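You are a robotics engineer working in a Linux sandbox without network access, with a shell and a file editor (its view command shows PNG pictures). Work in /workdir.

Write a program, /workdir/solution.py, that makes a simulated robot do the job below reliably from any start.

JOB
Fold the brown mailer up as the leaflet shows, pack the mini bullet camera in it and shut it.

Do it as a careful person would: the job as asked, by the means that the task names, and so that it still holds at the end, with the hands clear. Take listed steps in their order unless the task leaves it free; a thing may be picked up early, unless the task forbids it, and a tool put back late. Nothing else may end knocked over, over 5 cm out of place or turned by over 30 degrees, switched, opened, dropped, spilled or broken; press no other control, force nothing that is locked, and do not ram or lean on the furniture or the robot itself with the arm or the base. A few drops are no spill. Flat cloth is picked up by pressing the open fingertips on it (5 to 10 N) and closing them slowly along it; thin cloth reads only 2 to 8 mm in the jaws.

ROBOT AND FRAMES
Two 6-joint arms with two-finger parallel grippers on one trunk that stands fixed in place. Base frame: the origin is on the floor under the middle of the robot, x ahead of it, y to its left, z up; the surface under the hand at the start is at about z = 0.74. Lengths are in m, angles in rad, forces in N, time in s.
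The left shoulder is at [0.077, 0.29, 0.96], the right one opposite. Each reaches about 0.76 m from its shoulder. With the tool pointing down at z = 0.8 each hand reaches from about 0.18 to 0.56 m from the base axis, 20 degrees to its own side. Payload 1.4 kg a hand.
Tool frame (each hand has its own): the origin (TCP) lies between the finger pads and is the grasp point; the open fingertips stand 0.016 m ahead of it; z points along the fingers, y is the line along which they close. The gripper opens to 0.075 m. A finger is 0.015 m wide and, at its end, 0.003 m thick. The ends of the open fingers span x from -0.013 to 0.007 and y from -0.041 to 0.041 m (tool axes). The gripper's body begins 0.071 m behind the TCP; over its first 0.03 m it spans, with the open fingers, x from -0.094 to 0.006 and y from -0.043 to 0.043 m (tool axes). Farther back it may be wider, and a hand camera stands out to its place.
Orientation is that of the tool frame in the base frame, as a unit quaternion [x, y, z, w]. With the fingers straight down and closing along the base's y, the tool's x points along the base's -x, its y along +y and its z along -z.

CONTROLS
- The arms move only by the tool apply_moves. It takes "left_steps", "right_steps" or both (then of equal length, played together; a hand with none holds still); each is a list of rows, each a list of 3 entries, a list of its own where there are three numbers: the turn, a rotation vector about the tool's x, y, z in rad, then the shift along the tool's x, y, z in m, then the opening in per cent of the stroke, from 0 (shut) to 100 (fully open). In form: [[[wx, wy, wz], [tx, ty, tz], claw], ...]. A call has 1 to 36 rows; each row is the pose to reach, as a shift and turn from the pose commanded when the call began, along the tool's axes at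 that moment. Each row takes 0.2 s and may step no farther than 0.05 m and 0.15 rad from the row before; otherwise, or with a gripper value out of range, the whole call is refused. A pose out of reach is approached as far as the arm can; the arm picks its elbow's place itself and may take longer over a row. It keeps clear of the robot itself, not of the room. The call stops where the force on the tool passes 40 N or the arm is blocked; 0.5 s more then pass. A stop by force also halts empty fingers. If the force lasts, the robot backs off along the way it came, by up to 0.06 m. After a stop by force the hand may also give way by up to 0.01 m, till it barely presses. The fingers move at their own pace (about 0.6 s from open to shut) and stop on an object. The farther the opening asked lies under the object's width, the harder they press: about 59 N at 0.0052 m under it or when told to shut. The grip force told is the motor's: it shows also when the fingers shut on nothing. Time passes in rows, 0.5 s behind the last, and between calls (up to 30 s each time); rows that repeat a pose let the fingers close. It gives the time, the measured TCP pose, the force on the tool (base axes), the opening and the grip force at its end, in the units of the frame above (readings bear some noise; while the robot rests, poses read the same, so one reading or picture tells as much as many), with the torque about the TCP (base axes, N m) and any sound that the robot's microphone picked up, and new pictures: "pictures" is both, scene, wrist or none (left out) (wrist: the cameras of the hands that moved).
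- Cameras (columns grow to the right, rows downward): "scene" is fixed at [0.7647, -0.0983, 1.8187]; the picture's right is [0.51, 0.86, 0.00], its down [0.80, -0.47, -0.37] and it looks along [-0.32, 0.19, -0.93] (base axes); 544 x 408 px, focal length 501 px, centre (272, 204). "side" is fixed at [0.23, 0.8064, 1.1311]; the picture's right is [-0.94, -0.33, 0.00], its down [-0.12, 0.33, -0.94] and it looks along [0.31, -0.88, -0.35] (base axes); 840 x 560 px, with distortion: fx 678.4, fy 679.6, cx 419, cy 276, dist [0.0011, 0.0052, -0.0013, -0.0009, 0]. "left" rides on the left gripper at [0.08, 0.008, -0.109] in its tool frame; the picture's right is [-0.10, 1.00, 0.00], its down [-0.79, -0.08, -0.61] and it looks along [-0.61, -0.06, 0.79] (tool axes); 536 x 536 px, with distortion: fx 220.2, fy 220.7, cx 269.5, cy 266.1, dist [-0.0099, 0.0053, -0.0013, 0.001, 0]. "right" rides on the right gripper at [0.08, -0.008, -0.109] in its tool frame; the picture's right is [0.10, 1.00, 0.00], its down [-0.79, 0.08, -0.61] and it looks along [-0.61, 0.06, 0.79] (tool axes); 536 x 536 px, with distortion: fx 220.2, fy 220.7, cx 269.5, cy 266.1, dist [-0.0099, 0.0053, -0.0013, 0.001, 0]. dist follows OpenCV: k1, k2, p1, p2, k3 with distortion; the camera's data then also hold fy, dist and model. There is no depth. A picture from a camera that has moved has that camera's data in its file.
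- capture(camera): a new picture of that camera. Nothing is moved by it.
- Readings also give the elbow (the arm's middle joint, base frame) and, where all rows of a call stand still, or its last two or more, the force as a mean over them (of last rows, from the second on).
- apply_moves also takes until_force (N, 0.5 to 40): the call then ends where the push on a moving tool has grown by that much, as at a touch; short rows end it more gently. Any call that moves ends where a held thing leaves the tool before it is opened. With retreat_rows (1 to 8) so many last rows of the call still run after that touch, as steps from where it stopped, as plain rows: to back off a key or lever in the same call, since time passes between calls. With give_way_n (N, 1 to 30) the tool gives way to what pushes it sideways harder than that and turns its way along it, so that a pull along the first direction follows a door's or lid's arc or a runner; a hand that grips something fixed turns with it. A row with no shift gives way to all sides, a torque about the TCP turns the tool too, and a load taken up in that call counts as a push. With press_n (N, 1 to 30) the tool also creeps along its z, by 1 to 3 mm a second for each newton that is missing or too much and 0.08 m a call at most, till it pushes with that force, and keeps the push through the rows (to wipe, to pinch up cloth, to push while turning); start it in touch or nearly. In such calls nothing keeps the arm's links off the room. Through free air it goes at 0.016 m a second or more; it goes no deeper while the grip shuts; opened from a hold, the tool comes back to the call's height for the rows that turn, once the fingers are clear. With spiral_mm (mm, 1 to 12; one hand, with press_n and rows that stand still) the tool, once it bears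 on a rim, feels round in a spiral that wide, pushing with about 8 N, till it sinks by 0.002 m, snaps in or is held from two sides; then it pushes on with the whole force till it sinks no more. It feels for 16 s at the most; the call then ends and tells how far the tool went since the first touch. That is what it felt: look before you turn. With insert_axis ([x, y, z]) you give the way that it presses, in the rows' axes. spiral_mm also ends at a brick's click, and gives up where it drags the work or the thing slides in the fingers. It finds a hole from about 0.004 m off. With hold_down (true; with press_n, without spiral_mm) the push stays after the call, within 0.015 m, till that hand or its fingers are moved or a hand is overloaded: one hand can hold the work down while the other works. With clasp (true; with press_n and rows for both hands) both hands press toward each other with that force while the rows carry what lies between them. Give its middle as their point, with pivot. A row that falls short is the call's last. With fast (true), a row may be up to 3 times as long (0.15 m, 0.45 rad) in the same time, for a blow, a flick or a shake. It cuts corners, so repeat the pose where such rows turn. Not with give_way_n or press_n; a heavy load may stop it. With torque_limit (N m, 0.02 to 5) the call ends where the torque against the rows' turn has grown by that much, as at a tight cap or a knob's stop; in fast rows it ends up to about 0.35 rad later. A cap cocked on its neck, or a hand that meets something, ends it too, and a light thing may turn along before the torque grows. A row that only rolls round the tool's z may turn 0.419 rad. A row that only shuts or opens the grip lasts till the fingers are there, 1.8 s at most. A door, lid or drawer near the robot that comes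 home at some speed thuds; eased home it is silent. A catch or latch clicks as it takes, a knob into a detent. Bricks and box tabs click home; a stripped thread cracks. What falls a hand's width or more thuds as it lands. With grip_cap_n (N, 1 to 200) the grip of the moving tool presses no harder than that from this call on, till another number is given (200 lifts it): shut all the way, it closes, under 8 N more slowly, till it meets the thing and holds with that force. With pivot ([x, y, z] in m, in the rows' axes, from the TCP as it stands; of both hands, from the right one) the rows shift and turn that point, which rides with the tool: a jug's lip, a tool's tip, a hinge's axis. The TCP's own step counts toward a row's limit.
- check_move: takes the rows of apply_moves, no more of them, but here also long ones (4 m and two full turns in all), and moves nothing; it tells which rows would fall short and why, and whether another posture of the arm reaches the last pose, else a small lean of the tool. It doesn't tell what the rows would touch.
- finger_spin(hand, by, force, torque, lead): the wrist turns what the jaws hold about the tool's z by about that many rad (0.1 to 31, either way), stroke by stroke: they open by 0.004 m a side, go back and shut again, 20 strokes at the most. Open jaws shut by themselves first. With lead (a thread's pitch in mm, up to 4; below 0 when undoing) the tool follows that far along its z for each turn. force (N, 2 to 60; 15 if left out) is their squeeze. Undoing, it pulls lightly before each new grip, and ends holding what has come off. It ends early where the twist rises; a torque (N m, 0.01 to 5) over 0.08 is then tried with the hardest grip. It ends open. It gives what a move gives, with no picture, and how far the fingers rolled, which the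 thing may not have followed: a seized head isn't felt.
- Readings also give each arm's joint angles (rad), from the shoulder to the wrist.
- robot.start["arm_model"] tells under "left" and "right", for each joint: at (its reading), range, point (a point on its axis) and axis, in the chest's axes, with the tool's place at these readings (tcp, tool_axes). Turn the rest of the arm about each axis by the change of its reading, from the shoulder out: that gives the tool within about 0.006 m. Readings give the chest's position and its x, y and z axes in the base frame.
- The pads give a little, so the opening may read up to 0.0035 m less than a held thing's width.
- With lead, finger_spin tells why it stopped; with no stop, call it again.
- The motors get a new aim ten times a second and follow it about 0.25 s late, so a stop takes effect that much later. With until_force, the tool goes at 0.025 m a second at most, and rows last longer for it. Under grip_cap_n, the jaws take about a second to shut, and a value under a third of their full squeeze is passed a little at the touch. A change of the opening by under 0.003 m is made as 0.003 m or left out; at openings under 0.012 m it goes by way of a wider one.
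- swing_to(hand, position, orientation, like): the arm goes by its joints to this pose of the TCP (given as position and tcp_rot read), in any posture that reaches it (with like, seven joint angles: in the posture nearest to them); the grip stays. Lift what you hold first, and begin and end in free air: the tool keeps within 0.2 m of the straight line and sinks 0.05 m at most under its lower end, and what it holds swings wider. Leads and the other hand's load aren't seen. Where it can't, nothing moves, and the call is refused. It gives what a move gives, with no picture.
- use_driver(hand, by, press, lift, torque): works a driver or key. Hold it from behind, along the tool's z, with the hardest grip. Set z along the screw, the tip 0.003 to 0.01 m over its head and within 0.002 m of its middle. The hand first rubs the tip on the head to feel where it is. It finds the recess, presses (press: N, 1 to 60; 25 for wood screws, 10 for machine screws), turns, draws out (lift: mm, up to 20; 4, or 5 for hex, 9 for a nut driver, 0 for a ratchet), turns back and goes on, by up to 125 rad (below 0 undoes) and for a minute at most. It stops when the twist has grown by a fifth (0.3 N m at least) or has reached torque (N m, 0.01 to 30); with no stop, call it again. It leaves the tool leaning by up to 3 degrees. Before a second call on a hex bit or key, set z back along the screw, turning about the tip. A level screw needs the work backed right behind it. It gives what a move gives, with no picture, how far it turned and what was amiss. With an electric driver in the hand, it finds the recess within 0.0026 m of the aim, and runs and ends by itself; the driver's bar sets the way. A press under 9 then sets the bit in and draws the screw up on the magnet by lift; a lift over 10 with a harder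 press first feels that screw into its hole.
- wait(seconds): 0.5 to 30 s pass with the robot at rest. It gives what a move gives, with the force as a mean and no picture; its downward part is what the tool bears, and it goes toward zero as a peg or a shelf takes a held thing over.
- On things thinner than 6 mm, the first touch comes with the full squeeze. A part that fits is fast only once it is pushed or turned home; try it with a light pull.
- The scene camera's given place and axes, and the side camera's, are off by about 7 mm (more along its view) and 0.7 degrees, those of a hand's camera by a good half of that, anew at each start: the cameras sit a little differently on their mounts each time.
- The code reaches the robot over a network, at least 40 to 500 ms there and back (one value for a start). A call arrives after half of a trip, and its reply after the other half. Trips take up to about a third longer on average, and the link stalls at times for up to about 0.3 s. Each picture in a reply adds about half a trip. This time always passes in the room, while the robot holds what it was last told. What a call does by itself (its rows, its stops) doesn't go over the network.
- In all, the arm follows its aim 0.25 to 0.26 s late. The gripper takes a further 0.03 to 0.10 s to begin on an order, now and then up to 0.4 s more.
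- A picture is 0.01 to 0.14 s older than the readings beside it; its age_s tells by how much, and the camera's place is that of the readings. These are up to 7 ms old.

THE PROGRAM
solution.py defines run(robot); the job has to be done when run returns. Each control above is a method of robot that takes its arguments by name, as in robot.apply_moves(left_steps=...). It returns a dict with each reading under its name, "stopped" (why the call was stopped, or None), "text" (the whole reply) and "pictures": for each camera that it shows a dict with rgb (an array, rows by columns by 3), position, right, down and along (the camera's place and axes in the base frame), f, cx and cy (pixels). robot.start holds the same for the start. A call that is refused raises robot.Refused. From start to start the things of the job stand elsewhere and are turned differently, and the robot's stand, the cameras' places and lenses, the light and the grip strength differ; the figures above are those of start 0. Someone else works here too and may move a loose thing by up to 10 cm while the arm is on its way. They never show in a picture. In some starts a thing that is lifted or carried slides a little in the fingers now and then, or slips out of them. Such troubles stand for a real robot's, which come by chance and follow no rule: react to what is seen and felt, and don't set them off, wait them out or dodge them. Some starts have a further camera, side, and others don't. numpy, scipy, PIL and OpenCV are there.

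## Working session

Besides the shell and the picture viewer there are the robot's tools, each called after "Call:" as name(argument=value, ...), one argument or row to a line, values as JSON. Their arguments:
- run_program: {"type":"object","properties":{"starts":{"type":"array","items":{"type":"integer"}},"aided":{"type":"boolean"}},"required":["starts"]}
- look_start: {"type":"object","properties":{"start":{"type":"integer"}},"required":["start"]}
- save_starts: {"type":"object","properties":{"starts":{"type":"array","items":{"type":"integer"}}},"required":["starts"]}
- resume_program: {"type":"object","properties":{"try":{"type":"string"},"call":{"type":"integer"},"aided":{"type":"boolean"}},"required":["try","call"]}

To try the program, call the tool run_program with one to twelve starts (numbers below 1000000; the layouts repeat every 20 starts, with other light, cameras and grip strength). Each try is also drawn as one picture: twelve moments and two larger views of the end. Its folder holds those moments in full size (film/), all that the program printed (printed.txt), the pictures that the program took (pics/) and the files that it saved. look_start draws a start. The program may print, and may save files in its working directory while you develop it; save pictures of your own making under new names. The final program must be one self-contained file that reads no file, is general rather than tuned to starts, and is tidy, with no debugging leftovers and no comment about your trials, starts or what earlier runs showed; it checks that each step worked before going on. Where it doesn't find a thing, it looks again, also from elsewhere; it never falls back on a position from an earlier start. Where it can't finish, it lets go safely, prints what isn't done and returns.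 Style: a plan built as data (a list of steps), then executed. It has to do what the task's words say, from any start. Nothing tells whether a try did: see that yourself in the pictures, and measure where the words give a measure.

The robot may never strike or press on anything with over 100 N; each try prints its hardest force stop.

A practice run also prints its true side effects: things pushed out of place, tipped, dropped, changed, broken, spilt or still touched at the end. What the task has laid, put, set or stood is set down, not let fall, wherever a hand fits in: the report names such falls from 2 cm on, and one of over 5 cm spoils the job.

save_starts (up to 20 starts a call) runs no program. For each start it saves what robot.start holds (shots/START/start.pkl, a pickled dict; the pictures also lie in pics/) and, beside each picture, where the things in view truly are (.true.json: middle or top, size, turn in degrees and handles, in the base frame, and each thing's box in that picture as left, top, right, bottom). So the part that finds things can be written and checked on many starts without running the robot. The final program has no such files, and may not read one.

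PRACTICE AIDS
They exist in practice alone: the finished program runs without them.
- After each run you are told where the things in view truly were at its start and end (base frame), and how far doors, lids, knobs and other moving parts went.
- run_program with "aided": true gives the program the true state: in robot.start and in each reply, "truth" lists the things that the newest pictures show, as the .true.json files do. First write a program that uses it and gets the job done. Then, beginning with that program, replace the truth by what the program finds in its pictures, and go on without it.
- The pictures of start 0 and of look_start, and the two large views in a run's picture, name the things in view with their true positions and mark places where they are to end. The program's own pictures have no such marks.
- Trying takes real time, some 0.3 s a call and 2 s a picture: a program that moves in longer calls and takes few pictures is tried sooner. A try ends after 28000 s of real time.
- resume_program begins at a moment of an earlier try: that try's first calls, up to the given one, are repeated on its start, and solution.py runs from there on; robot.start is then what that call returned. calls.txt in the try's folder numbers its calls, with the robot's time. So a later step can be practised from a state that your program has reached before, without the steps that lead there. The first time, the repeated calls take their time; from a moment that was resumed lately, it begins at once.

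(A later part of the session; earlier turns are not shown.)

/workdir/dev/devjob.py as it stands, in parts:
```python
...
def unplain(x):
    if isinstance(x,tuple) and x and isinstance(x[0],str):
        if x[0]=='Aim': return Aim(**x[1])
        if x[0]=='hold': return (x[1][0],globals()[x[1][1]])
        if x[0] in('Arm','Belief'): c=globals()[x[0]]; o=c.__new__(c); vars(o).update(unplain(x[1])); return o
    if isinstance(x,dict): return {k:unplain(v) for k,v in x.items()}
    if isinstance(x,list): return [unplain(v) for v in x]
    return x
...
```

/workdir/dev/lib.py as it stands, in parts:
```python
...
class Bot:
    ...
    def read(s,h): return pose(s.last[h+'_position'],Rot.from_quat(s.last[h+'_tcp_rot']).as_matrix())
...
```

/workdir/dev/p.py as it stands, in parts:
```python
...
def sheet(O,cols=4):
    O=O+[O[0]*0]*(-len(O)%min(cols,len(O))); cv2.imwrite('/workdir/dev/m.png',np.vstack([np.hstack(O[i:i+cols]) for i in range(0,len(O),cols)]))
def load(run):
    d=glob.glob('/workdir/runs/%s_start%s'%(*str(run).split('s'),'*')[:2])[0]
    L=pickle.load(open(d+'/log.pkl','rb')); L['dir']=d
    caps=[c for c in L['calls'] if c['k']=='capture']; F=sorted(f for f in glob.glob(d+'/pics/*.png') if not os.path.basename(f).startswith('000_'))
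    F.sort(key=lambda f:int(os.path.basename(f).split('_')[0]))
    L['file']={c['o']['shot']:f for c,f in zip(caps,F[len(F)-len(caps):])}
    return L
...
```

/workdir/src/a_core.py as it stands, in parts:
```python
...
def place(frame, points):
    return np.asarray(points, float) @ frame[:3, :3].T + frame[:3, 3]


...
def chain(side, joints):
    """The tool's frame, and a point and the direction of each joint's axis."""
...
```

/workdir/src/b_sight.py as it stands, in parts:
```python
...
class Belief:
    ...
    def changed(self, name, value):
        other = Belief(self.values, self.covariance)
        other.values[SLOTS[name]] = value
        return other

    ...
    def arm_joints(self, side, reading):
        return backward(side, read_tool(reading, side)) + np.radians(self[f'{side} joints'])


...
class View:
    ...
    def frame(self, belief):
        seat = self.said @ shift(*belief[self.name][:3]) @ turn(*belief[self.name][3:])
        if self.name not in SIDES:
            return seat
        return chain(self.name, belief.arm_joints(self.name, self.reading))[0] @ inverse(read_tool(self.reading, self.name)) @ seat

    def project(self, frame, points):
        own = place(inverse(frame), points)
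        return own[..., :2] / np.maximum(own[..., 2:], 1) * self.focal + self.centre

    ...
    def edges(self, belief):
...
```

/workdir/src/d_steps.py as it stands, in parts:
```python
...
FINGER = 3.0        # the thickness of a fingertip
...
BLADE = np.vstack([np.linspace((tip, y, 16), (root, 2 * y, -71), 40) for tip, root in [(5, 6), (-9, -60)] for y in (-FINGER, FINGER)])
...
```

View /workdir/dev/m.png

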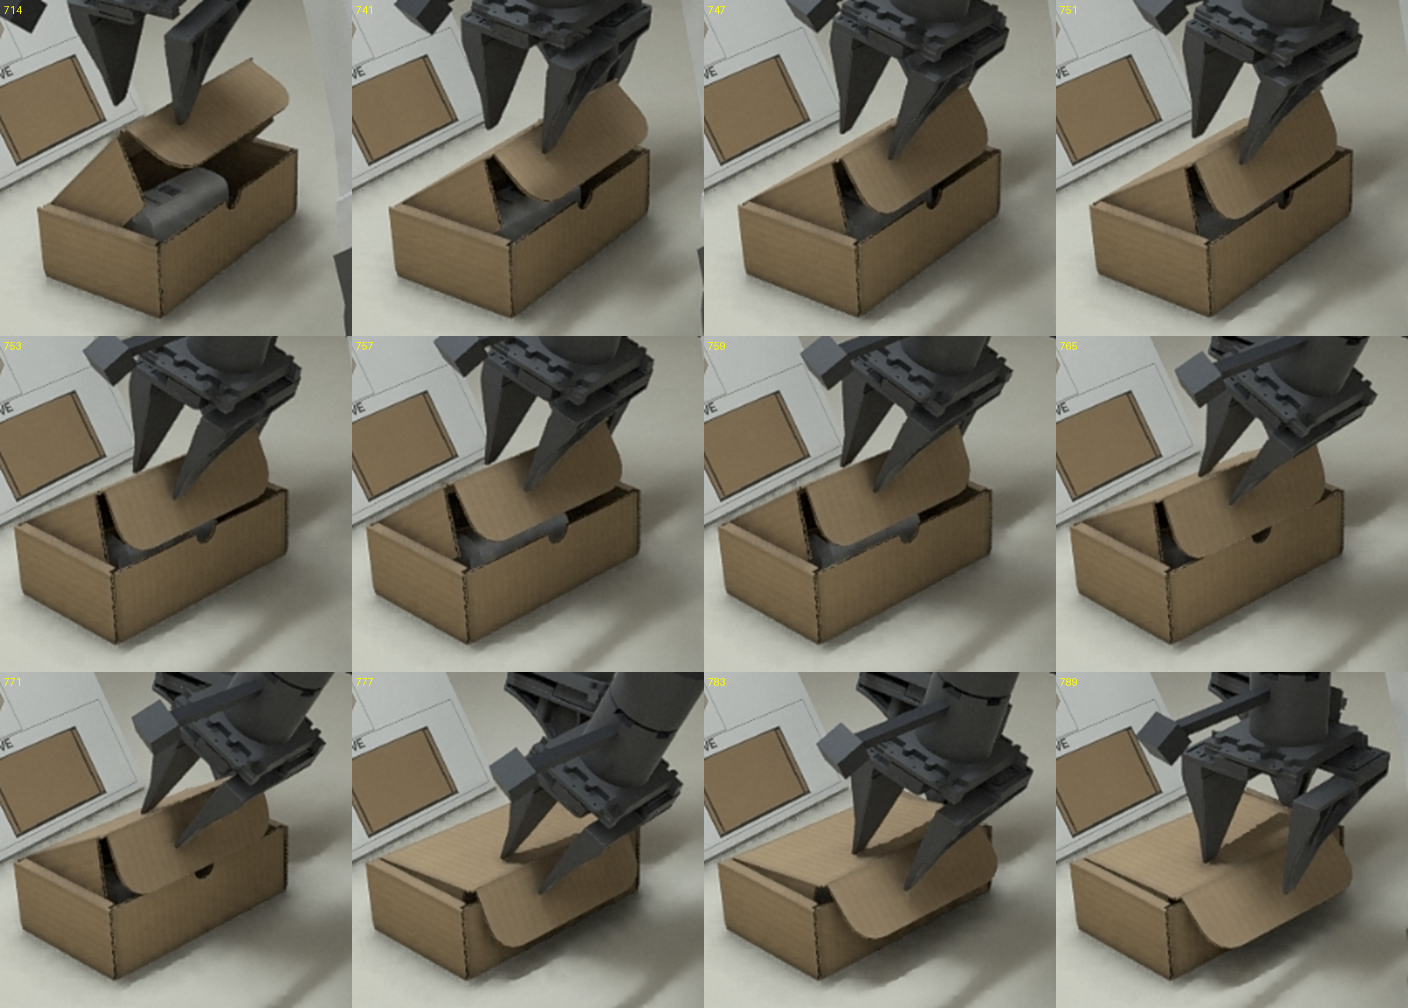

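```bash
cd /workdir && cat src/b_sight.py; cat dev/show.py dev/p.py
```

```text
# ---------------------------------------------------------------- seeing

CREASES = list(PANELS)[1:]
WIDE = [name for name in CREASES if PANELS[name].length > 10]       # the panels whose angle can be seen
ITEM = np.array([42.0, 92.0, 42.0])     # the bullet camera, lying along its y
BROWNER = 0.29          # log(red / blue) of the card over that of the table
FINGER_END = np.array([5.0, 2.2, 15.0])     # what a hand's camera sees of a shut fingertip
UNKNOWNS = {'mailer': (100, 100, 30), **dict.fromkeys(CREASES, (0.5,)),
            **{f'{side} joints': (1, 1, 2, 3, 2, 2) for side in SIDES},
            **dict.fromkeys(SIDES, (2.5, 2.5, 5.5, 0.3, 0.3, 0.3)), **dict.fromkeys(('scene', 'side'), (5, 5, 11, 0.5, 0.5, 0.5))}
SLOTS = {name: slice(end - len(doubts), end) for (name, doubts), end in zip(UNKNOWNS.items(), np.cumsum([*map(len, UNKNOWNS.values())]))}


def lineage(name):
    return [name] + lineage(PANELS[name].parent) if name else []


def unit(vectors):
    return vectors / np.linalg.norm(vectors, axis=-1, keepdims=True)


class Slabs:
    """The panels as convex solids on the flat blank, with points along their edges."""

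    def __init__(self, spacing=6.0):
        planes, edges = [], []
        up = np.array([0.0, 0.0, 1.0])
        for number, panel in enumerate(PANELS.values()):
            corners = np.c_[panel.outline, np.zeros(len(panel.outline))]
            own = [(*up, -CARD), (*-up, 0)]
            for first, last in zip(corners, np.roll(corners, -1, axis=0)):
                along, count = unit(last - first), round(np.linalg.norm(last - first) / spacing)
                outward = np.cross(along, up)
                outward *= np.sign(outward @ (first - corners.mean(axis=0)))
                own.append((*outward, -outward @ first))
                for part, (height, face) in product((np.arange(count) + 0.5) / max(count, 1), ((CARD, up), (0, -up))):
                    point = first + part * (last - first) + height * up
                    if point[0] > -111 or abs(point[1]) > 13:       # not in the thumb notch
                        edges.append((number, point, along, outward, face))
            planes.append(own + own[:1] * (10 - len(own)))
        self.planes = np.array(planes)
        self.panel, self.points, self.along, self.outward, self.face = map(np.array, zip(*edges))

    def first_hit(self, frames, eye, points):
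        """Where the rays from the eye through these points first meet card, in parts of the way to each point."""
        planes = (self.planes @ np.linalg.inv(frames)).astype(np.float32)
        height = (planes @ np.r_[eye, 1]).astype(np.float32)[..., None]
        slope = planes[..., :3] @ (points - eye).T.astype(np.float32) + 1e-9
        crossing = -height / slope
        enter, leave = np.where(slope < 0, crossing, 0).max(axis=1), np.where(slope > 0, crossing, np.inf).min(axis=1)
        return np.where(enter < leave, enter, np.inf).min(axis=0)


SLABS = Slabs()
MOVED_BY = np.array([[name not in CREASES or name in lineage(panel) for name, doubts in UNKNOWNS.items() for _ in doubts] for panel in PANELS])


class Belief:
    """What is known of the mailer, the joints' offsets and the cameras' seats, with its covariance."""

    def __init__(self, values=None, covariance=None):
        doubts = np.concatenate(list(UNKNOWNS.values()))
        self.values = np.zeros(len(doubts)) if values is None else values.copy()
        self.covariance = np.diag(doubts ** 2) if covariance is None else covariance.copy()

    def __getitem__(self, name):
        return self.values[SLOTS[name]]

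    def changed(self, name, value):
        other = Belief(self.values, self.covariance)
        other.values[SLOTS[name]] = value
        return other

    def loosen(self, name, doubt):
        self.covariance[SLOTS[name], SLOTS[name]] += np.eye(len(self[name])) * np.square(doubt)

    def bending(self, bent):
        """The belief after these creases were bent to about these angles, and the others shaken."""
        other = Belief(self.values, self.covariance)
        for name in filter(self.is_free, CREASES):
            other[name][:] = bent.get(name, self[name])
            other.loosen(name, 15 if name in bent and name in WIDE else 1.5)
        return other

    def lock(self, name, angle):
        """Takes a crease as fast at this angle from now on."""
        self[name][:] = angle
        self.covariance[SLOTS[name]] = self.covariance[:, SLOTS[name]] = 0
        self.loosen(name, 0.01)

    def is_free(self, name):
        return self.doubt(name)[0] > 0.02

    def doubt(self, name):
        return np.sqrt(np.diag(self.covariance)[SLOTS[name]])

    @property
    def mailer(self):
        x, y, yaw = self['mailer']
        return Mailer(shift(x, y, TABLE_Z) @ turn(z=yaw), {'floor': 0.0, **{name: self[name][0] for name in CREASES}})

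    def arm_joints(self, side, reading):
        return backward(side, read_tool(reading, side)) + np.radians(self[f'{side} joints'])


def spin(point, axis):
    """The twist of one degree about a line."""
    return np.radians(np.r_[axis, np.cross(point, axis)])


@dataclass
class Edges:
    """Points on the edges that a camera should see."""
    panel: np.ndarray
    points: np.ndarray
    pixels: np.ndarray
    normals: np.ndarray     # in the picture, away from the panel
    outer: np.ndarray       # True where no card lies behind


class View:
    def __init__(self, name, reading):
        picture = reading['pictures'][name]
        self.name, self.reading = name, reading
        self.focal = np.array([picture['f'], picture.get('fy', picture['f'])])
        self.centre = np.array([picture['cx'], picture['cy']])
        self.said = rigid(np.multiply(picture['position'], 1000), np.c_[picture['right'], picture['down'], picture['along']])
        matrix = np.vstack([np.c_[np.diag(self.focal), self.centre], (0, 0, 1)])
        rgb = cv2.undistort(picture['rgb'], matrix, np.array(picture.get('dist', np.zeros(5)), float))
        rgb = cv2.GaussianBlur(rgb.astype(np.float32), (0, 0), 0.7) + 8
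        self.light = np.log(rgb.mean(axis=2))
        self.brown = np.log(rgb[..., 0] / rgb[..., 2])
        self.light -= np.percentile(self.light, 85)
        self.brown = (self.brown - np.percentile(self.brown[self.light > -0.25], 15)) / BROWNER
        dark = (self.light < -0.65) & (cv2.blur(self.brown, (3, 3)) < 0.35)
        self.blind = cv2.dilate(cv2.morphologyEx(dark.astype(np.uint8), cv2.MORPH_OPEN, np.ones((4, 4))), np.ones((7, 7))).astype(np.float32)
        self.blind[:4] = self.blind[-4:] = self.blind[:, :4] = self.blind[:, -4:] = 1

    def frame(self, belief):
        seat = self.said @ shift(*belief[self.name][:3]) @ turn(*belief[self.name][3:])
        if self.name not in SIDES:
            return seat
        return chain(self.name, belief.arm_joints(self.name, self.reading))[0] @ inverse(read_tool(self.reading, self.name)) @ seat

    def project(self, frame, points):
        own = place(inverse(frame), points)
        return own[..., :2] / np.maximum(own[..., 2:], 1) * self.focal + self.centre

    @staticmethod
    def sample(layer, pixels, outside=0.0):
        flat = pixels.reshape(len(pixels), -1, 2).astype(np.float32)
        return cv2.remap(layer, flat, None, cv2.INTER_LINEAR, borderValue=outside).reshape(pixels.shape[:-1])

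    def behind_arms(self, belief, eye, points):
        hands = {side: Aim(chain(side, belief.arm_joints(side, self.reading))[0], self.reading[f'{side}_width'] * 1000) for side in SIDES}
        arms = np.vstack([balls(side, hand, True) for side, hand in hands.items() if side != self.name])
        toward, rays = arms[:, :3] - eye, unit(points - eye)
        depth = rays @ toward.T
        near = (toward ** 2).sum(axis=1) - depth ** 2 < arms[:, 3] ** 2
        return np.any(near & (depth > 0) & (depth < np.linalg.norm(points - eye, axis=1)[:, None]), axis=1)

    def edges(self, belief):
        frame, mailer = self.frame(belief), belief.mailer
        eye, frames = frame[:3, 3], np.array([mailer.carried(name) for name in PANELS])
        axes = frames[SLABS.panel, :3, :3]
        points, along, outward, face = (np.einsum('nij,nj->ni', axes, part) for part in (SLABS.points, SLABS.along, SLABS.outward, SLABS.face))
        points += frames[SLABS.panel, :3, 3]
        sight, pixels = unit(points - eye), self.project(frame, points)
        rim = ((outward * sight).sum(axis=1) * (face * sight).sum(axis=1) < 0) & (self.sample(self.blind, pixels, 1) < 0.5)
        rim &= (np.abs((along * sight).sum(axis=1)) < 0.95) & ~self.behind_arms(belief, eye, points)
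        panel, points, pixels, along, sight, away = (part[rim] for part in (SLABS.panel, points, pixels, along, sight, outward + face))
        across = unit(np.cross(along, sight))
        across *= np.sign((across * away).sum(axis=1))[:, None]
        beyond = (SLABS.first_hit(frames, eye, points + 2.5 * across) - 1) * np.linalg.norm(points - eye, axis=1)
        normals = unit(self.project(frame, points + along) - pixels)[:, ::-1] * (1, -1)
        normals *= np.sign((normals * (self.project(frame, points + across) - pixels)).sum(axis=1))[:, None]
        return Edges(*(part[beyond > 9] for part in (panel, points, pixels, normals, np.isinf(beyond))))

    def contrasts(self, edges, reach):
        """How much the picture looks like each edge (0 to 1), every half pixel across it."""
        steps = np.arange(-2 * reach - 3, 2 * reach + 4) / 2
        tangents = edges.normals[:, ::-1] * (1, -1)
        grid = edges.pixels[:, None, None] + steps[:, None, None] * edges.normals[:, None, None] + np.array([[-1.5], [0], [1.5]]) * tangents[:, None, None]
        brown, light, blind = (self.sample(layer, grid).mean(axis=2) for layer in (self.brown, self.light, self.blind))
        strength = np.where(edges.outer[:, None], (brown[:, :-6] - brown[:, 6:]) / 0.5, np.abs(light[:, :-6] - light[:, 6:]) / 0.16)
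        return steps[3:-3], np.tanh(np.maximum(strength, 0)) * (blind[:, 3:-3] < 0.5)

    def twists(self, belief):
        """How each unknown moves the card as seen from this camera."""
        mailer, frame = belief.mailer, self.frame(belief)
        twists = np.zeros((len(belief.values), 6))
        twists[SLOTS['mailer']] = [(0, 0, 0, 1, 0, 0), (0, 0, 0, 0, 1, 0), spin(mailer.frame[:3, 3], (0, 0, 1))]
        for name in CREASES:
            crease = mailer.crease(name)
            twists[SLOTS[name]] = spin(crease[:3, 3], -crease[:3, 1])
        twists[SLOTS[self.name]] = [(0, 0, 0, *-axis) for axis in frame[:3, :3].T] + [spin(frame[:3, 3], -axis) for axis in frame[:3, :3].T]
        if self.name in SIDES:
            _, points, axes = chain(self.name, belief.arm_joints(self.name, self.reading))
            twists[SLOTS[f'{self.name} joints']] = [spin(point, -axis) for point, axis in zip(points, axes)]
        return twists

    def slopes(self, belief, points, normals):
        """How far points move along their normals in the picture, for each unknown; and the pixels to a mm there."""
        frame = self.frame(belief)
        own = place(inverse(frame), points)
        scaled = normals * self.focal / own[:, 2:]
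        gradient = np.c_[scaled, -(scaled * own[:, :2]).sum(axis=1) / own[:, 2]] @ frame[:3, :3].T
        return np.c_[np.cross(points, gradient), gradient] @ self.twists(belief).T, self.focal[0] / own[:, 2]

    def matches(self, belief, reach):
        """The edges that are found near where they should be: slopes and misses in units of their noise, and weights."""
        edges = self.edges(belief)
        if not len(edges.points):
            return np.zeros((0, len(belief.values))), np.zeros(0), np.zeros(0)
        slopes, scale = self.slopes(belief, edges.points, edges.normals)
        width = 1.5 + reach * scale[:, None]
        steps, contrast = self.contrasts(edges, int(min(width.max(), 50)) + 1)
        peaks = np.pad((contrast[:, 1:-1] >= contrast[:, :-2]) & (contrast[:, 1:-1] > contrast[:, 2:]), ((0, 0), (1, 1)))
        merit = contrast * peaks * np.maximum(1 - (steps / width) ** 2, 0)
        best, rows = merit.argmax(axis=1), np.arange(len(merit))
        found = merit[rows, best] > 0.3
        noise = np.hypot(0.5, scale * np.hypot(0.6, reach / 5))
        weights = np.where(edges.outer, 0.25, 0.1) * np.minimum(scale * 2, 1) * contrast[rows, best]
        return (slopes * MOVED_BY[edges.panel] / noise[:, None])[found], (steps[best] / noise)[found], weights[found]

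    def marks(self, belief, slack=1.5):
        """For each edge point that should show, how well it does (-0.5 to 0.5)."""
        edges = self.edges(belief)
        if not len(edges.points):
            return edges, np.zeros(0)
        width = 1 + slack * self.focal[0] / place(inverse(self.frame(belief)), edges.points)[:, 2:]
        steps, contrast = self.contrasts(edges, int(min(width.max(), 20)) + 1)
        return edges, (contrast * (np.abs(steps) <= width)).max(axis=1) - 0.5


def refine(prior, belief, views, reaches=(10, 6, 4, 2.5, 2.5)):
    """Fits the belief to the pictures, looking for each edge within so many mm, round by round."""
    known = np.linalg.inv(prior.covariance)
    for reach in reaches:
        slopes, misses, weights = (np.concatenate(part) for part in zip(*(view.matches(belief, reach) for view in views)))
        step = np.zeros(len(known))
        for _ in range(6):
            weighted = slopes.T * (weights / (1 + ((misses - slopes @ step) / 1.5) ** 2))
            information = known + weighted @ slopes
            step = np.linalg.solve(information, weighted @ misses + known @ (prior.values - belief.values))
        belief = Belief(belief.values + step, np.linalg.inv(information))
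    return belief


def agreement(belief, views, slack=1.5):
    """The sum of all marks, and the part of the outline that shows where it should."""
    seen = [view.marks(belief, slack) for view in views]
    outline = np.concatenate([marks[edges.outer] for edges, marks in seen])
    return sum((marks - 0.25).sum() for _, marks in seen), (outline > 0).sum() / (len(outline) + 10)


def scan(belief, views, name, expected, doubt):
    """Tries a crease at every angle that it may have."""
    def merit(angle):
        return agreement(belief.changed(name, angle), views, 3)[0] - 2 * np.log1p(((angle - expected) / doubt) ** 2)

    return belief.changed(name, max([belief[name][0], *np.arange(-45 if 'front ear' in name else -12, 91 if name == 'lid' else 112, 6.0)], key=merit))


def search(belief, views, span, turning):
    """Tries the mailer all over the table, within `span` of where it was, for brown inside its outline and none outside."""
    mailer = belief.mailer
    frames = np.array([mailer.carried(name) for name in PANELS])
    grid = np.array([*product(np.arange(-150, 310, 20.0), np.arange(-250, 251, 20.0), [CARD / 2])])
    inside = np.vstack([place(frame, grid[np.all(grid @ planes[:, :3].T + planes[:, 3] < 0, axis=1)]) for frame, planes in zip(frames, SLABS.planes)])
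    ground = place(mailer.frame, grid)
    ground = ground[np.linalg.norm(ground[:, None, :2] - inside[:, :2], axis=2).min(axis=1) < 55]
    steps = np.arange(-span, span + 1, max(span / 16, 5))
    shifts, yaws = np.array([*product(steps, steps, [0])]), np.arange(-turning, turning + 1, 5)
    merit = np.zeros((len(yaws), len(shifts)))
    for view in views:
        frame = view.frame(belief)
        outside = ground[np.isinf(SLABS.first_hit(frames, frame[:3, 3], ground))]
        points, signs = np.vstack([inside, outside]), np.r_[np.ones(len(inside)), -np.ones(len(outside))]
        card = cv2.GaussianBlur(np.clip(view.brown - 0.55, -0.4, 0.4) * (1 - view.blind), (0, 0), 1.5)
        for row, yaw in zip(merit, yaws):
            turned = place(mailer.frame @ turn(z=yaw) @ inverse(mailer.frame), points)
            row += view.sample(card, view.project(frame, turned + shifts[:, None])) @ signs
    yaw, best = np.unravel_index(merit.argmax(), merit.shape)
    return belief.changed('mailer', belief['mailer'] + (*shifts[best, :2], yaws[yaw]))


def seat_camera(belief, view):
    """Learns how a hand's camera sits from where it sees the open fingertips."""
    tool = chain(view.name, belief.arm_joints(view.name, view.reading))[0]
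    tips = place(tool, [(FINGER_END + (0, view.reading[f'{view.name}_width'] * 500, 0)) * (1, s, 1) for s in (-1, 1)])
    misses, zoom, half = [], 4, 18
    for pixel in view.project(view.frame(belief), tips):
        patch = np.exp(view.sample(view.light, pixel - half + np.mgrid[:2 * half * zoom, :2 * half * zoom].T / zoom))
        dark, bright = np.percentile(patch, (6, 60))
        count, blobs = cv2.connectedComponents((patch < (dark + bright) / 2).astype(np.uint8))
        rows, columns = np.nonzero(blobs == 1 + np.bincount(blobs[-1], minlength=max(count, 2))[1:].argmax())
        if bright < 1.6 * dark or not len(rows) or rows.min() < zoom:
            raise Trouble(f'the {view.name} fingertips do not stand out')
        end = rows < rows.min() + 2 * zoom
        misses += [columns[end].mean() / zoom - half, rows[end].mean() / zoom - half]
    slopes = np.zeros((4, len(belief.values)))
    slopes[:, SLOTS[view.name]] = view.slopes(belief, np.repeat(tips, 2, axis=0), np.tile(np.eye(2), (2, 1)))[0][:, SLOTS[view.name]]
    gain = belief.covariance @ slopes.T @ np.linalg.inv(slopes @ belief.covariance @ slopes.T + 0.5 ** 2 * np.eye(4))
    return Belief(belief.values + gain @ misses, belief.covariance - gain @ slopes @ belief.covariance)


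def spot_item(belief, view, middle, span):
    """The likeliest frame for the bullet camera within `span` of a place, and how clearly it stands out (about 1 in full light).

    Its white top is less brown than what lies beside it, all the way round.
    """
    cell, frame = 3, view.frame(belief)
    steps = np.arange(-span - 66, span + 67, cell)
    grid = np.stack([*np.meshgrid(steps, steps), np.zeros((len(steps),) * 2)], axis=-1)
    layer = np.clip(view.brown, np.interp(cv2.blur(view.light, (5, 5)), (-1.3, -0.8), (0.1, -0.6)), 0.7).astype(np.float32)
    best = (-1.0, None)
    for yaw in range(0, 180, 4):
        points = place(shift(*middle, TABLE_Z + ITEM[2] - 4) @ turn(z=yaw), grid)
        brown = view.sample(layer, view.project(frame, points))

        def patches(size, centres):
            return np.array([np.roll(cv2.blur(brown, size), (-y // cell, -x // cell), (0, 1)) for x, y in centres])

        inside = np.vstack([patches((3, 13), product((-12, 12), (-21, 21))), patches((9, 3), [(0, -39), (0, 39)])])
        outside = np.vstack([patches((3, 13), product((-24, 24), (-21, 21))), patches((9, 3), [(0, -54), (0, 54)])])
        marks = (outside - inside) / (np.abs(outside - inside) + 0.12)
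        merit = (marks.mean(axis=0) + marks.min(axis=0) - inside.mean(axis=0)) / 2 - inside.std(axis=0)
        merit[(np.linalg.norm(grid, axis=2) > span) | (points[..., 0] > 640)] = -1
        peak = np.unravel_index(merit.argmax(), merit.shape)
        if merit[peak] > best[0] and not view.behind_arms(belief, frame[:3, 3], points[peak][None])[0]:
            best = merit[peak], shift(*points[peak][:2], TABLE_Z) @ turn(z=yaw)
    return best[::-1]


def fit(prior, start, views, bent, reaches):
    """Refines a belief; creases that were bent, or whose edges do not show, are tried at other angles too."""
    belief = refine(prior, start, views, reaches)
    seen = [view.marks(belief) for view in views]
    panels, marks = np.concatenate([edges.panel for edges, _ in seen]), np.concatenate([marks for _, marks in seen])
    odd = sum((lineage(name) for number, name in enumerate(PANELS) if marks[panels == number].sum() < -2), [])
    prior = Belief(prior.values, prior.covariance)
    for name in filter(prior.is_free, WIDE):
        if name in odd and name not in bent:
            prior.loosen(name, 8)
        if name in odd or name in bent:
            belief = scan(belief, views, name, prior[name][0], prior.doubt(name)[0])
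    return refine(prior, belief, views, (5, 3.5, 2.5, 2.5))


class Eyes:
    """Keeps the belief up to date."""

    def __init__(self, arms):
        self.arms = arms
        self.belief = Belief().changed('mailer', (340, 150, 0))
        self.fixed = [name for name in ('scene', 'side') if name in arms.robot.start['pictures']]
        self.views = {}

    def take(self, names):
        self.views = {name: View(name, {**self.arms.reading, **self.arms.robot.capture(camera=name)}) for name in names}
        return list(self.views.values())

    def find_blank(self, name, span, turning):
        """The first sight of the flat blank in a camera, which also tells how that camera is off."""
        views = self.take([name])
        prior = seat_camera(self.belief, views[0]) if name in SIDES else self.belief
        belief = refine(prior, search(prior, views, span, turning), views, (20, 12, 7, 4, 2.5, 2.5))
        if agreement(belief, views)[1] < 0.7:
            raise Trouble(f'the {name} camera does not show the blank')
        self.belief = belief

    def expect(self, name, value, doubt):
        self.belief = self.belief.changed(name, value)
        self.belief.loosen(name, doubt)

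    def look(self, names, slid, outcomes):
        """Looks at the mailer, which may have slid by about so many mm; each outcome tells what angles its bent creases may have."""
        views = self.take(names)
        self.belief.loosen('mailer', (slid, slid, slid / 2))
        for side in SIDES:
            self.belief.loosen(f'{side} joints', (0.15, 0.15, 0.2, 0.4, 0.4, 0.4))

        def best(fits):
            return max(fits, key=lambda fitted: agreement(fitted[0], views)[0])

        priors = [(self.belief.bending(bent), bent) for bent in outcomes]
        belief, prior, bent = best([(fit(prior, prior, views, bent, (6 + slid, 4 + slid / 2, 4)), prior, bent) for prior, bent in priors])
        self.belief = prior
        if agreement(belief, views)[1] < 0.82:
            prior.loosen('mailer', (100, 100, 30))
            belief, = best([(belief,)] + [(fit(prior, search(prior, views, span, turning), views, bent, (12, 7, 4)),)
                                          for span, turning in ((40, 15), (130, 35))])
        if agreement(belief, views)[1] < 0.6:
            raise Trouble('the mailer is not seen clearly')
        self.belief = belief

    def item(self, middle, span, least):
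        """The bullet camera in the latest pictures, or None."""
        found = [spot_item(self.belief, view, middle, span) for view in self.views.values() if view.name != 'side']
        frame, merit = max(found, key=lambda pair: pair[1])
        return frame if merit > least else None
"""show.py run look... : the pictures of these looks with the fitted edges"""
exec(open('/workdir/dev/p.py').read())
L=load(sys.argv[1]); O=[]
for i in sys.argv[2:]:
    b=unplain(L['looks'][int(i)]['after'])
    for v in views_of(L,int(i)): im=draw(v,b,380); cv2.putText(im,'L%s %s'%(i,v.name),(3,12),0,.4,(0,255,255)); O.append(im)
sheet(O,4)
"""Perception dev helpers."""
exec(open('/workdir/dev/h.py').read())
import json
def truth_belief(things,b=None):
    b=b or Belief()
    for t in things:
        n=t['name'].replace('brown mailer ','')
        if n=='brown mailer': b=b.changed('mailer',[t['centre'][0]*1e3,t['centre'][1]*1e3,t['yaw']+90])
        elif 'now' in t: b=b.changed(n,t['now'])
    return b
def draw(view,b,size=420,half=None):
    p=view.reading['pictures'][view.name]; K=np.vstack([np.c_[np.diag(view.focal),view.centre],(0,0,1)])
    im=cv2.undistort(p['rgb'],K,np.array(p.get('dist',np.zeros(5)),float))[...,::-1]; im=(255*(im/255.)**.8).astype('u1'); im[view.blind>0]=im[view.blind>0]*.6+(70,0,0)
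    e,m=view.marks(b); px=view.project(view.frame(b),b.mailer.corners()); H,W=im.shape[:2]; lo=np.clip(px.min(0)-15,0,[W,H]); hi=np.clip(px.max(0)+15,0,[W,H]); c=(lo+hi)/2; z=size/max((hi-lo).max(),60)
    im=cv2.warpAffine(im,np.array([[z,0,size/2-c[0]*z],[0,z,size/2-c[1]*z]]),(size,size),flags=cv2.INTER_CUBIC)
    for q,o,k in zip((e.pixels-c)*z+size/2,e.outer,m): cv2.circle(im,tuple(np.round(q*16).astype(int)),16,((0,200,0) if o else (255,255,0)) if k>0 else ((0,0,255) if o else (255,0,255)),-1,cv2.LINE_AA,4)
    return im
def sheet(O,cols=4):
    O=O+[O[0]*0]*(-len(O)%min(cols,len(O))); cv2.imwrite('/workdir/dev/m.png',np.vstack([np.hstack(O[i:i+cols]) for i in range(0,len(O),cols)]))
def load(run):
    d=glob.glob('/workdir/runs/%s_start%s'%(*str(run).split('s'),'*')[:2])[0]
    L=pickle.load(open(d+'/log.pkl','rb')); L['dir']=d
    caps=[c for c in L['calls'] if c['k']=='capture']; F=sorted(f for f in glob.glob(d+'/pics/*.png') if not os.path.basename(f).startswith('000_'))
    F.sort(key=lambda f:int(os.path.basename(f).split('_')[0]))
    L['file']={c['o']['shot']:f for c,f in zip(caps,F[len(F)-len(caps):])}
    return L
def views_of(L,i):
    O=[]
    for n,r in L['looks'][i]['readings'].items():
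        f=L['file'][r['shot']]; assert f.endswith(n+'.png'),(f,n)
        O.append(View(n,{**r,'pictures':{n:{**r['pictures'][n],'rgb':cv2.imread(f)[...,::-1].copy()}}}))
    return O
```

```bash
cd /workdir && cat > dev/fing.py <<'E'
"""fing.py run hand call... : believed fingers (and true mailer angles at the believed place) drawn on the side picture of these capture calls"""
exec(open('/workdir/dev/p.py').read())
L=load(sys.argv[1]); h=sys.argv[2]; O=[]; C={c['n']:c for c in L['calls']}
for n in map(int,sys.argv[3:]):
    c=C[n]; prev=[x for x in L['calls'] if x['n']<n and x['k']!='capture'][-1]; o=c['o']; name=list(o['pictures'])[0]
    b=unplain([l for l in L['looks'] if l['n']<=n+2][-1]['after']); r={**prev['o'],**o}
    for t in o.get('truth',[]):
        if 'now' in t: b=b.changed(t['name'].replace('brown mailer ',''),t['now'])
    v=View(name,{**r,'pictures':{name:{**o['pictures'][name],'rgb':cv2.imread(L['file'][o['shot']])[...,::-1].copy()}}})
    T=chain(h,b.arm_joints(h,r))[0]; w=r[h+'_width']*1e3; F=v.frame(b)
    p=v.reading['pictures'][name]; K=np.vstack([np.c_[np.diag(v.focal),v.centre],(0,0,1)])
    im=cv2.undistort(p['rgb'],K,np.array(p.get('dist',np.zeros(5)),float))[...,::-1]; im=(255*(im/255.)**.6).astype('u1')
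    cen=v.project(F,place(T,(0,0,5))); size=440; z=3.2
    im=cv2.warpAffine(im,np.array([[z,0,size/2-cen[0]*z],[0,z,size/2-cen[1]*z]]),(size,size),flags=cv2.INTER_CUBIC)
    def dots(P,col):
        for q in (v.project(F,P)-cen)*z+size/2: cv2.circle(im,tuple(np.round(q*16).astype(int)),16,col,-1,cv2.LINE_AA,4)
    for s in(-1,1): dots(place(T,BLADE[::3]*(1,.5,1)+(0,s*(w+FINGER)/2,0)),(0,0,255))
    dots(v.edges(b).points,(0,200,0)); cv2.putText(im,str(n),(3,12),0,.4,(0,255,255)); O.append(im)
sheet(O,3)
E
python3 dev/fing.py 083s41 left 649 651 655 659 686 696
```

```text
(no output)
```

View /workdir/dev/m.png

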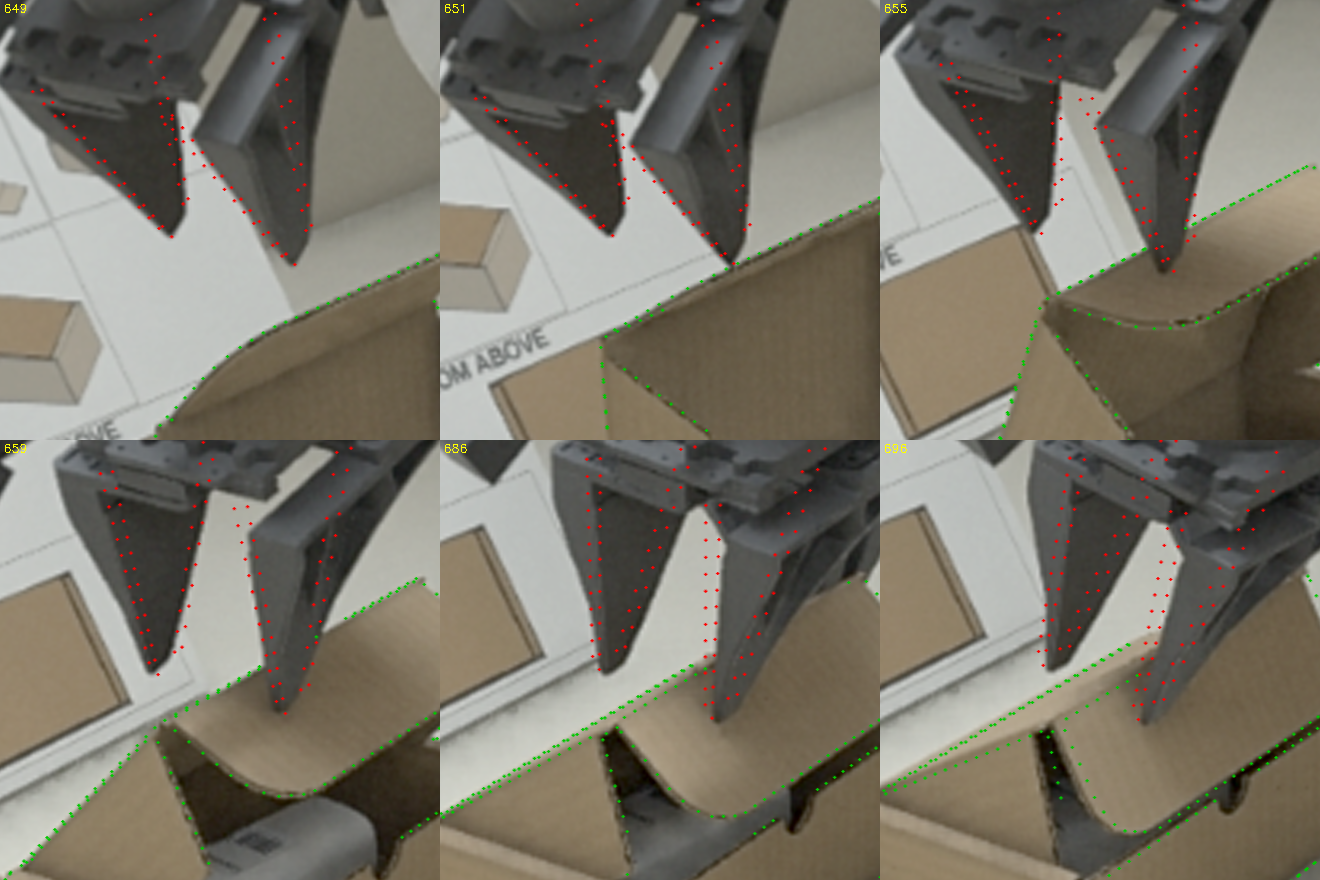

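```bash
cd /workdir && cat dev/h.py | head -40; cat dev/ed.py; cat dev/dry.py | head -60
```

```text
"""Harness: loads src/*.py and the dev wrapper into one namespace."""
import os; os.environ['OMP_NUM_THREADS']=os.environ['OPENBLAS_NUM_THREADS']='1'
import sys,copy,pickle,glob,time,json,numpy as np
for _f in sorted(glob.glob('/workdir/src/*.py'))+['/workdir/dev/devjob.py']: exec(compile(open(_f).read(),_f,'exec'),globals())
LAY=[(401,100,10),(338,140,-38),(272,145,-11),(380,175,27),(336,168,12),(297,50,-5),(384,150,22),(422,157,32),(282,57,-18),(405,43,27),(301,111,16),(365,201,10),(325,133,-12),(249,291,-17),(415,76,-34),(379,108,-35),(341,141,-12),(399,140,35),(321,131,30),(349,166,5)]
def mailer_at(x,y,yaw,ang={}): return Mailer(shift(x,y,TABLE_Z)@turn(z=yaw)).folded(ang)
def flat(w): return [g for v in w.values() for g in v]
def rank(side,make,around,n=3,**ch):
    R=[]
    for v in product(*ch.values()):
        p=flat(make(**dict(zip(ch,v)))); m,r=reach_margin(side,p),around.room(side,p); R.append((round(float(min(m/.15,r/15)),1),round(float(m),2),round(r),v))
    return sorted(R,key=lambda r:-r[0])[:n]
BOX={'front wall':88,'back wall':90,**{f'{h} {n}':90 for h in SIDES for n in('front ear','back ear','outer wall','wall top','inner wall')}}
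def obst(m,other=None): return Obstacles(FURNITURE+m.blocks(),*([balls(*other,True)] if other else []))
def nearest(side,path,m,other=None,skip=()):
    R=[]
    for i,g in enumerate(path):
        B=balls(side,g)
        for n,(F,lo,hi) in zip(['table','stand']+list(PANELS),FURNITURE+m.blocks()):
            if n in skip: continue
            p=place(inverse(F),B[:,:3]); d=np.linalg.norm(p-np.clip(p,lo,hi),axis=1)-B[:,3]; R.append((round(d.min()),i,int(d.argmin()),n))
        if other:
            C=balls(*other,True); d=np.linalg.norm(B[:,None,:3]-C[:,:3],axis=2)-B[:,3:]-C[:,3]-10; R.append((round(d.min()),i,tuple(map(int,np.unravel_index(d.argmin(),d.shape))),'arm'))
    return sorted(R,key=lambda r:r[0])[0]
A,B,D,E='src/a_core.py','src/b_sight.py','src/d_steps.py','src/e_job.py'
def sub(f,a,b):
    s=open(f).read(); assert s.count(a)==1,(f,a,s.count(a)); open(f,'w').write(s.replace(a,b))
def cut(f,a,z,b):
    s=open(f).read(); assert s.count(a)==1,(f,a,s.count(a)); i=s.index(a); j=s.index(z,i); open(f,'w').write(s[:i]+b+s[j:])
"""dry.py [layouts]: runs the plan on a robot that just goes where it is told; reports reach and room."""
exec(open('/workdir/dev/h.py').read())
class Dry:
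    class Refused(Exception): pass
    def __init__(s,st):
        s.T={h:read_tool(st,h) for h in SIDES}; s.w={h:75. for h in SIDES}; s.start=s.reply(); s.start['pictures']={'scene':0}; s.rows=0; s.click=''
    def reply(s,text=''):
        r={'stopped':None,'text':text,'pictures':{}}
        for h in SIDES: r.update({h+'_position':s.T[h][:3,3]/1e3,h+'_tcp_rot':Rotation.from_matrix(s.T[h][:3,:3]).as_quat(),h+'_width':max(s.w[h],40)/1e3,h+'_grip_force':0,h+'_contact_force':np.zeros(3)})
        return r
    def apply_moves(s,grip_cap_n=None,**k):
        for key,rows in k.items():
            h=key.split('_')[0]; w,t,c=rows[-1]; s.T[h]=s.T[h]@rigid(np.multiply(t,1e3),turn(*np.degrees(w))[:3,:3]); s.w[h]=c*.75; s.rows+=len(rows)
        return s.reply()
    def swing_to(s,**k): return s.reply()
def dry(n):
    st=pickle.load(open(f'/workdir/shots/{n}/start.pkl','rb')); it=[t for t in json.load(open(f'/workdir/shots/{n}/pics/000_scene.true.json'))['things'] if 'camera' in t['name']][0]
    R=Dry(st); job=Job(R); E,A=job.eyes,job.arms; notes={}; cur=[0]; looks=[0]
    E.take=lambda names:[]
    def fb(*a): E.belief=E.belief.changed('mailer',LAY[n])
    def look(names,slid,bent,*a):
        looks[0]+=len(names)
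        for k,v in bent[0].items(): E.belief=E.belief.changed(k,v)
    E.find_blank,E.look=fb,look; E.item=lambda *a:job.item if job.item is not None else shift(*np.multiply(it['centre'][:2],1e3),TABLE_Z)@turn(z=it['yaw'])
    A.tool=lambda side:A.arm[side].aim.tool
    mv=A.move
    def move(side,path,*a,**k):
        m=reach_margin(side,path); o=OTHER[side]; r=Obstacles(FURNITURE,balls(o,A.arm[o].aim,True)).room(side,path); e=notes.setdefault(cur[0],[9,99]); e[0]=min(e[0],m); e[1]=min(e[1],r); mv(side,path,*a,**k)
    A.move=move
    def wrap(i,s):
        def act(j,h):
            if 'roll the' in s.goal: j.clicks[s.goal.split()[2]]=2
            s.act(j,h)
        def done(j): cur[0]=i; return s.done(j)
        return replace(s,act=act,done=done)
    t=time.time()
    try: left=execute(job,[wrap(i,s) for i,s in enumerate(PLAN)])
    except Trouble as e: left=PLAN[cur[0]:]; print('  ',e)
    return '%d %s rows %d pics %d %.0fs | '%(n,[s.goal for s in left][:1],R.rows,looks[0],time.time()-t)+' '.join('S%d:%.2f/%.0f'%(i,*e) for i,e in notes.items() if e[0]<.08 or e[1]<8)
import multiprocessing as mp
with mp.Pool(2) as p:
    for l in p.imap(dry,[int(a) for a in sys.argv[1:]] or range(20)): print(l,flush=True)
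```

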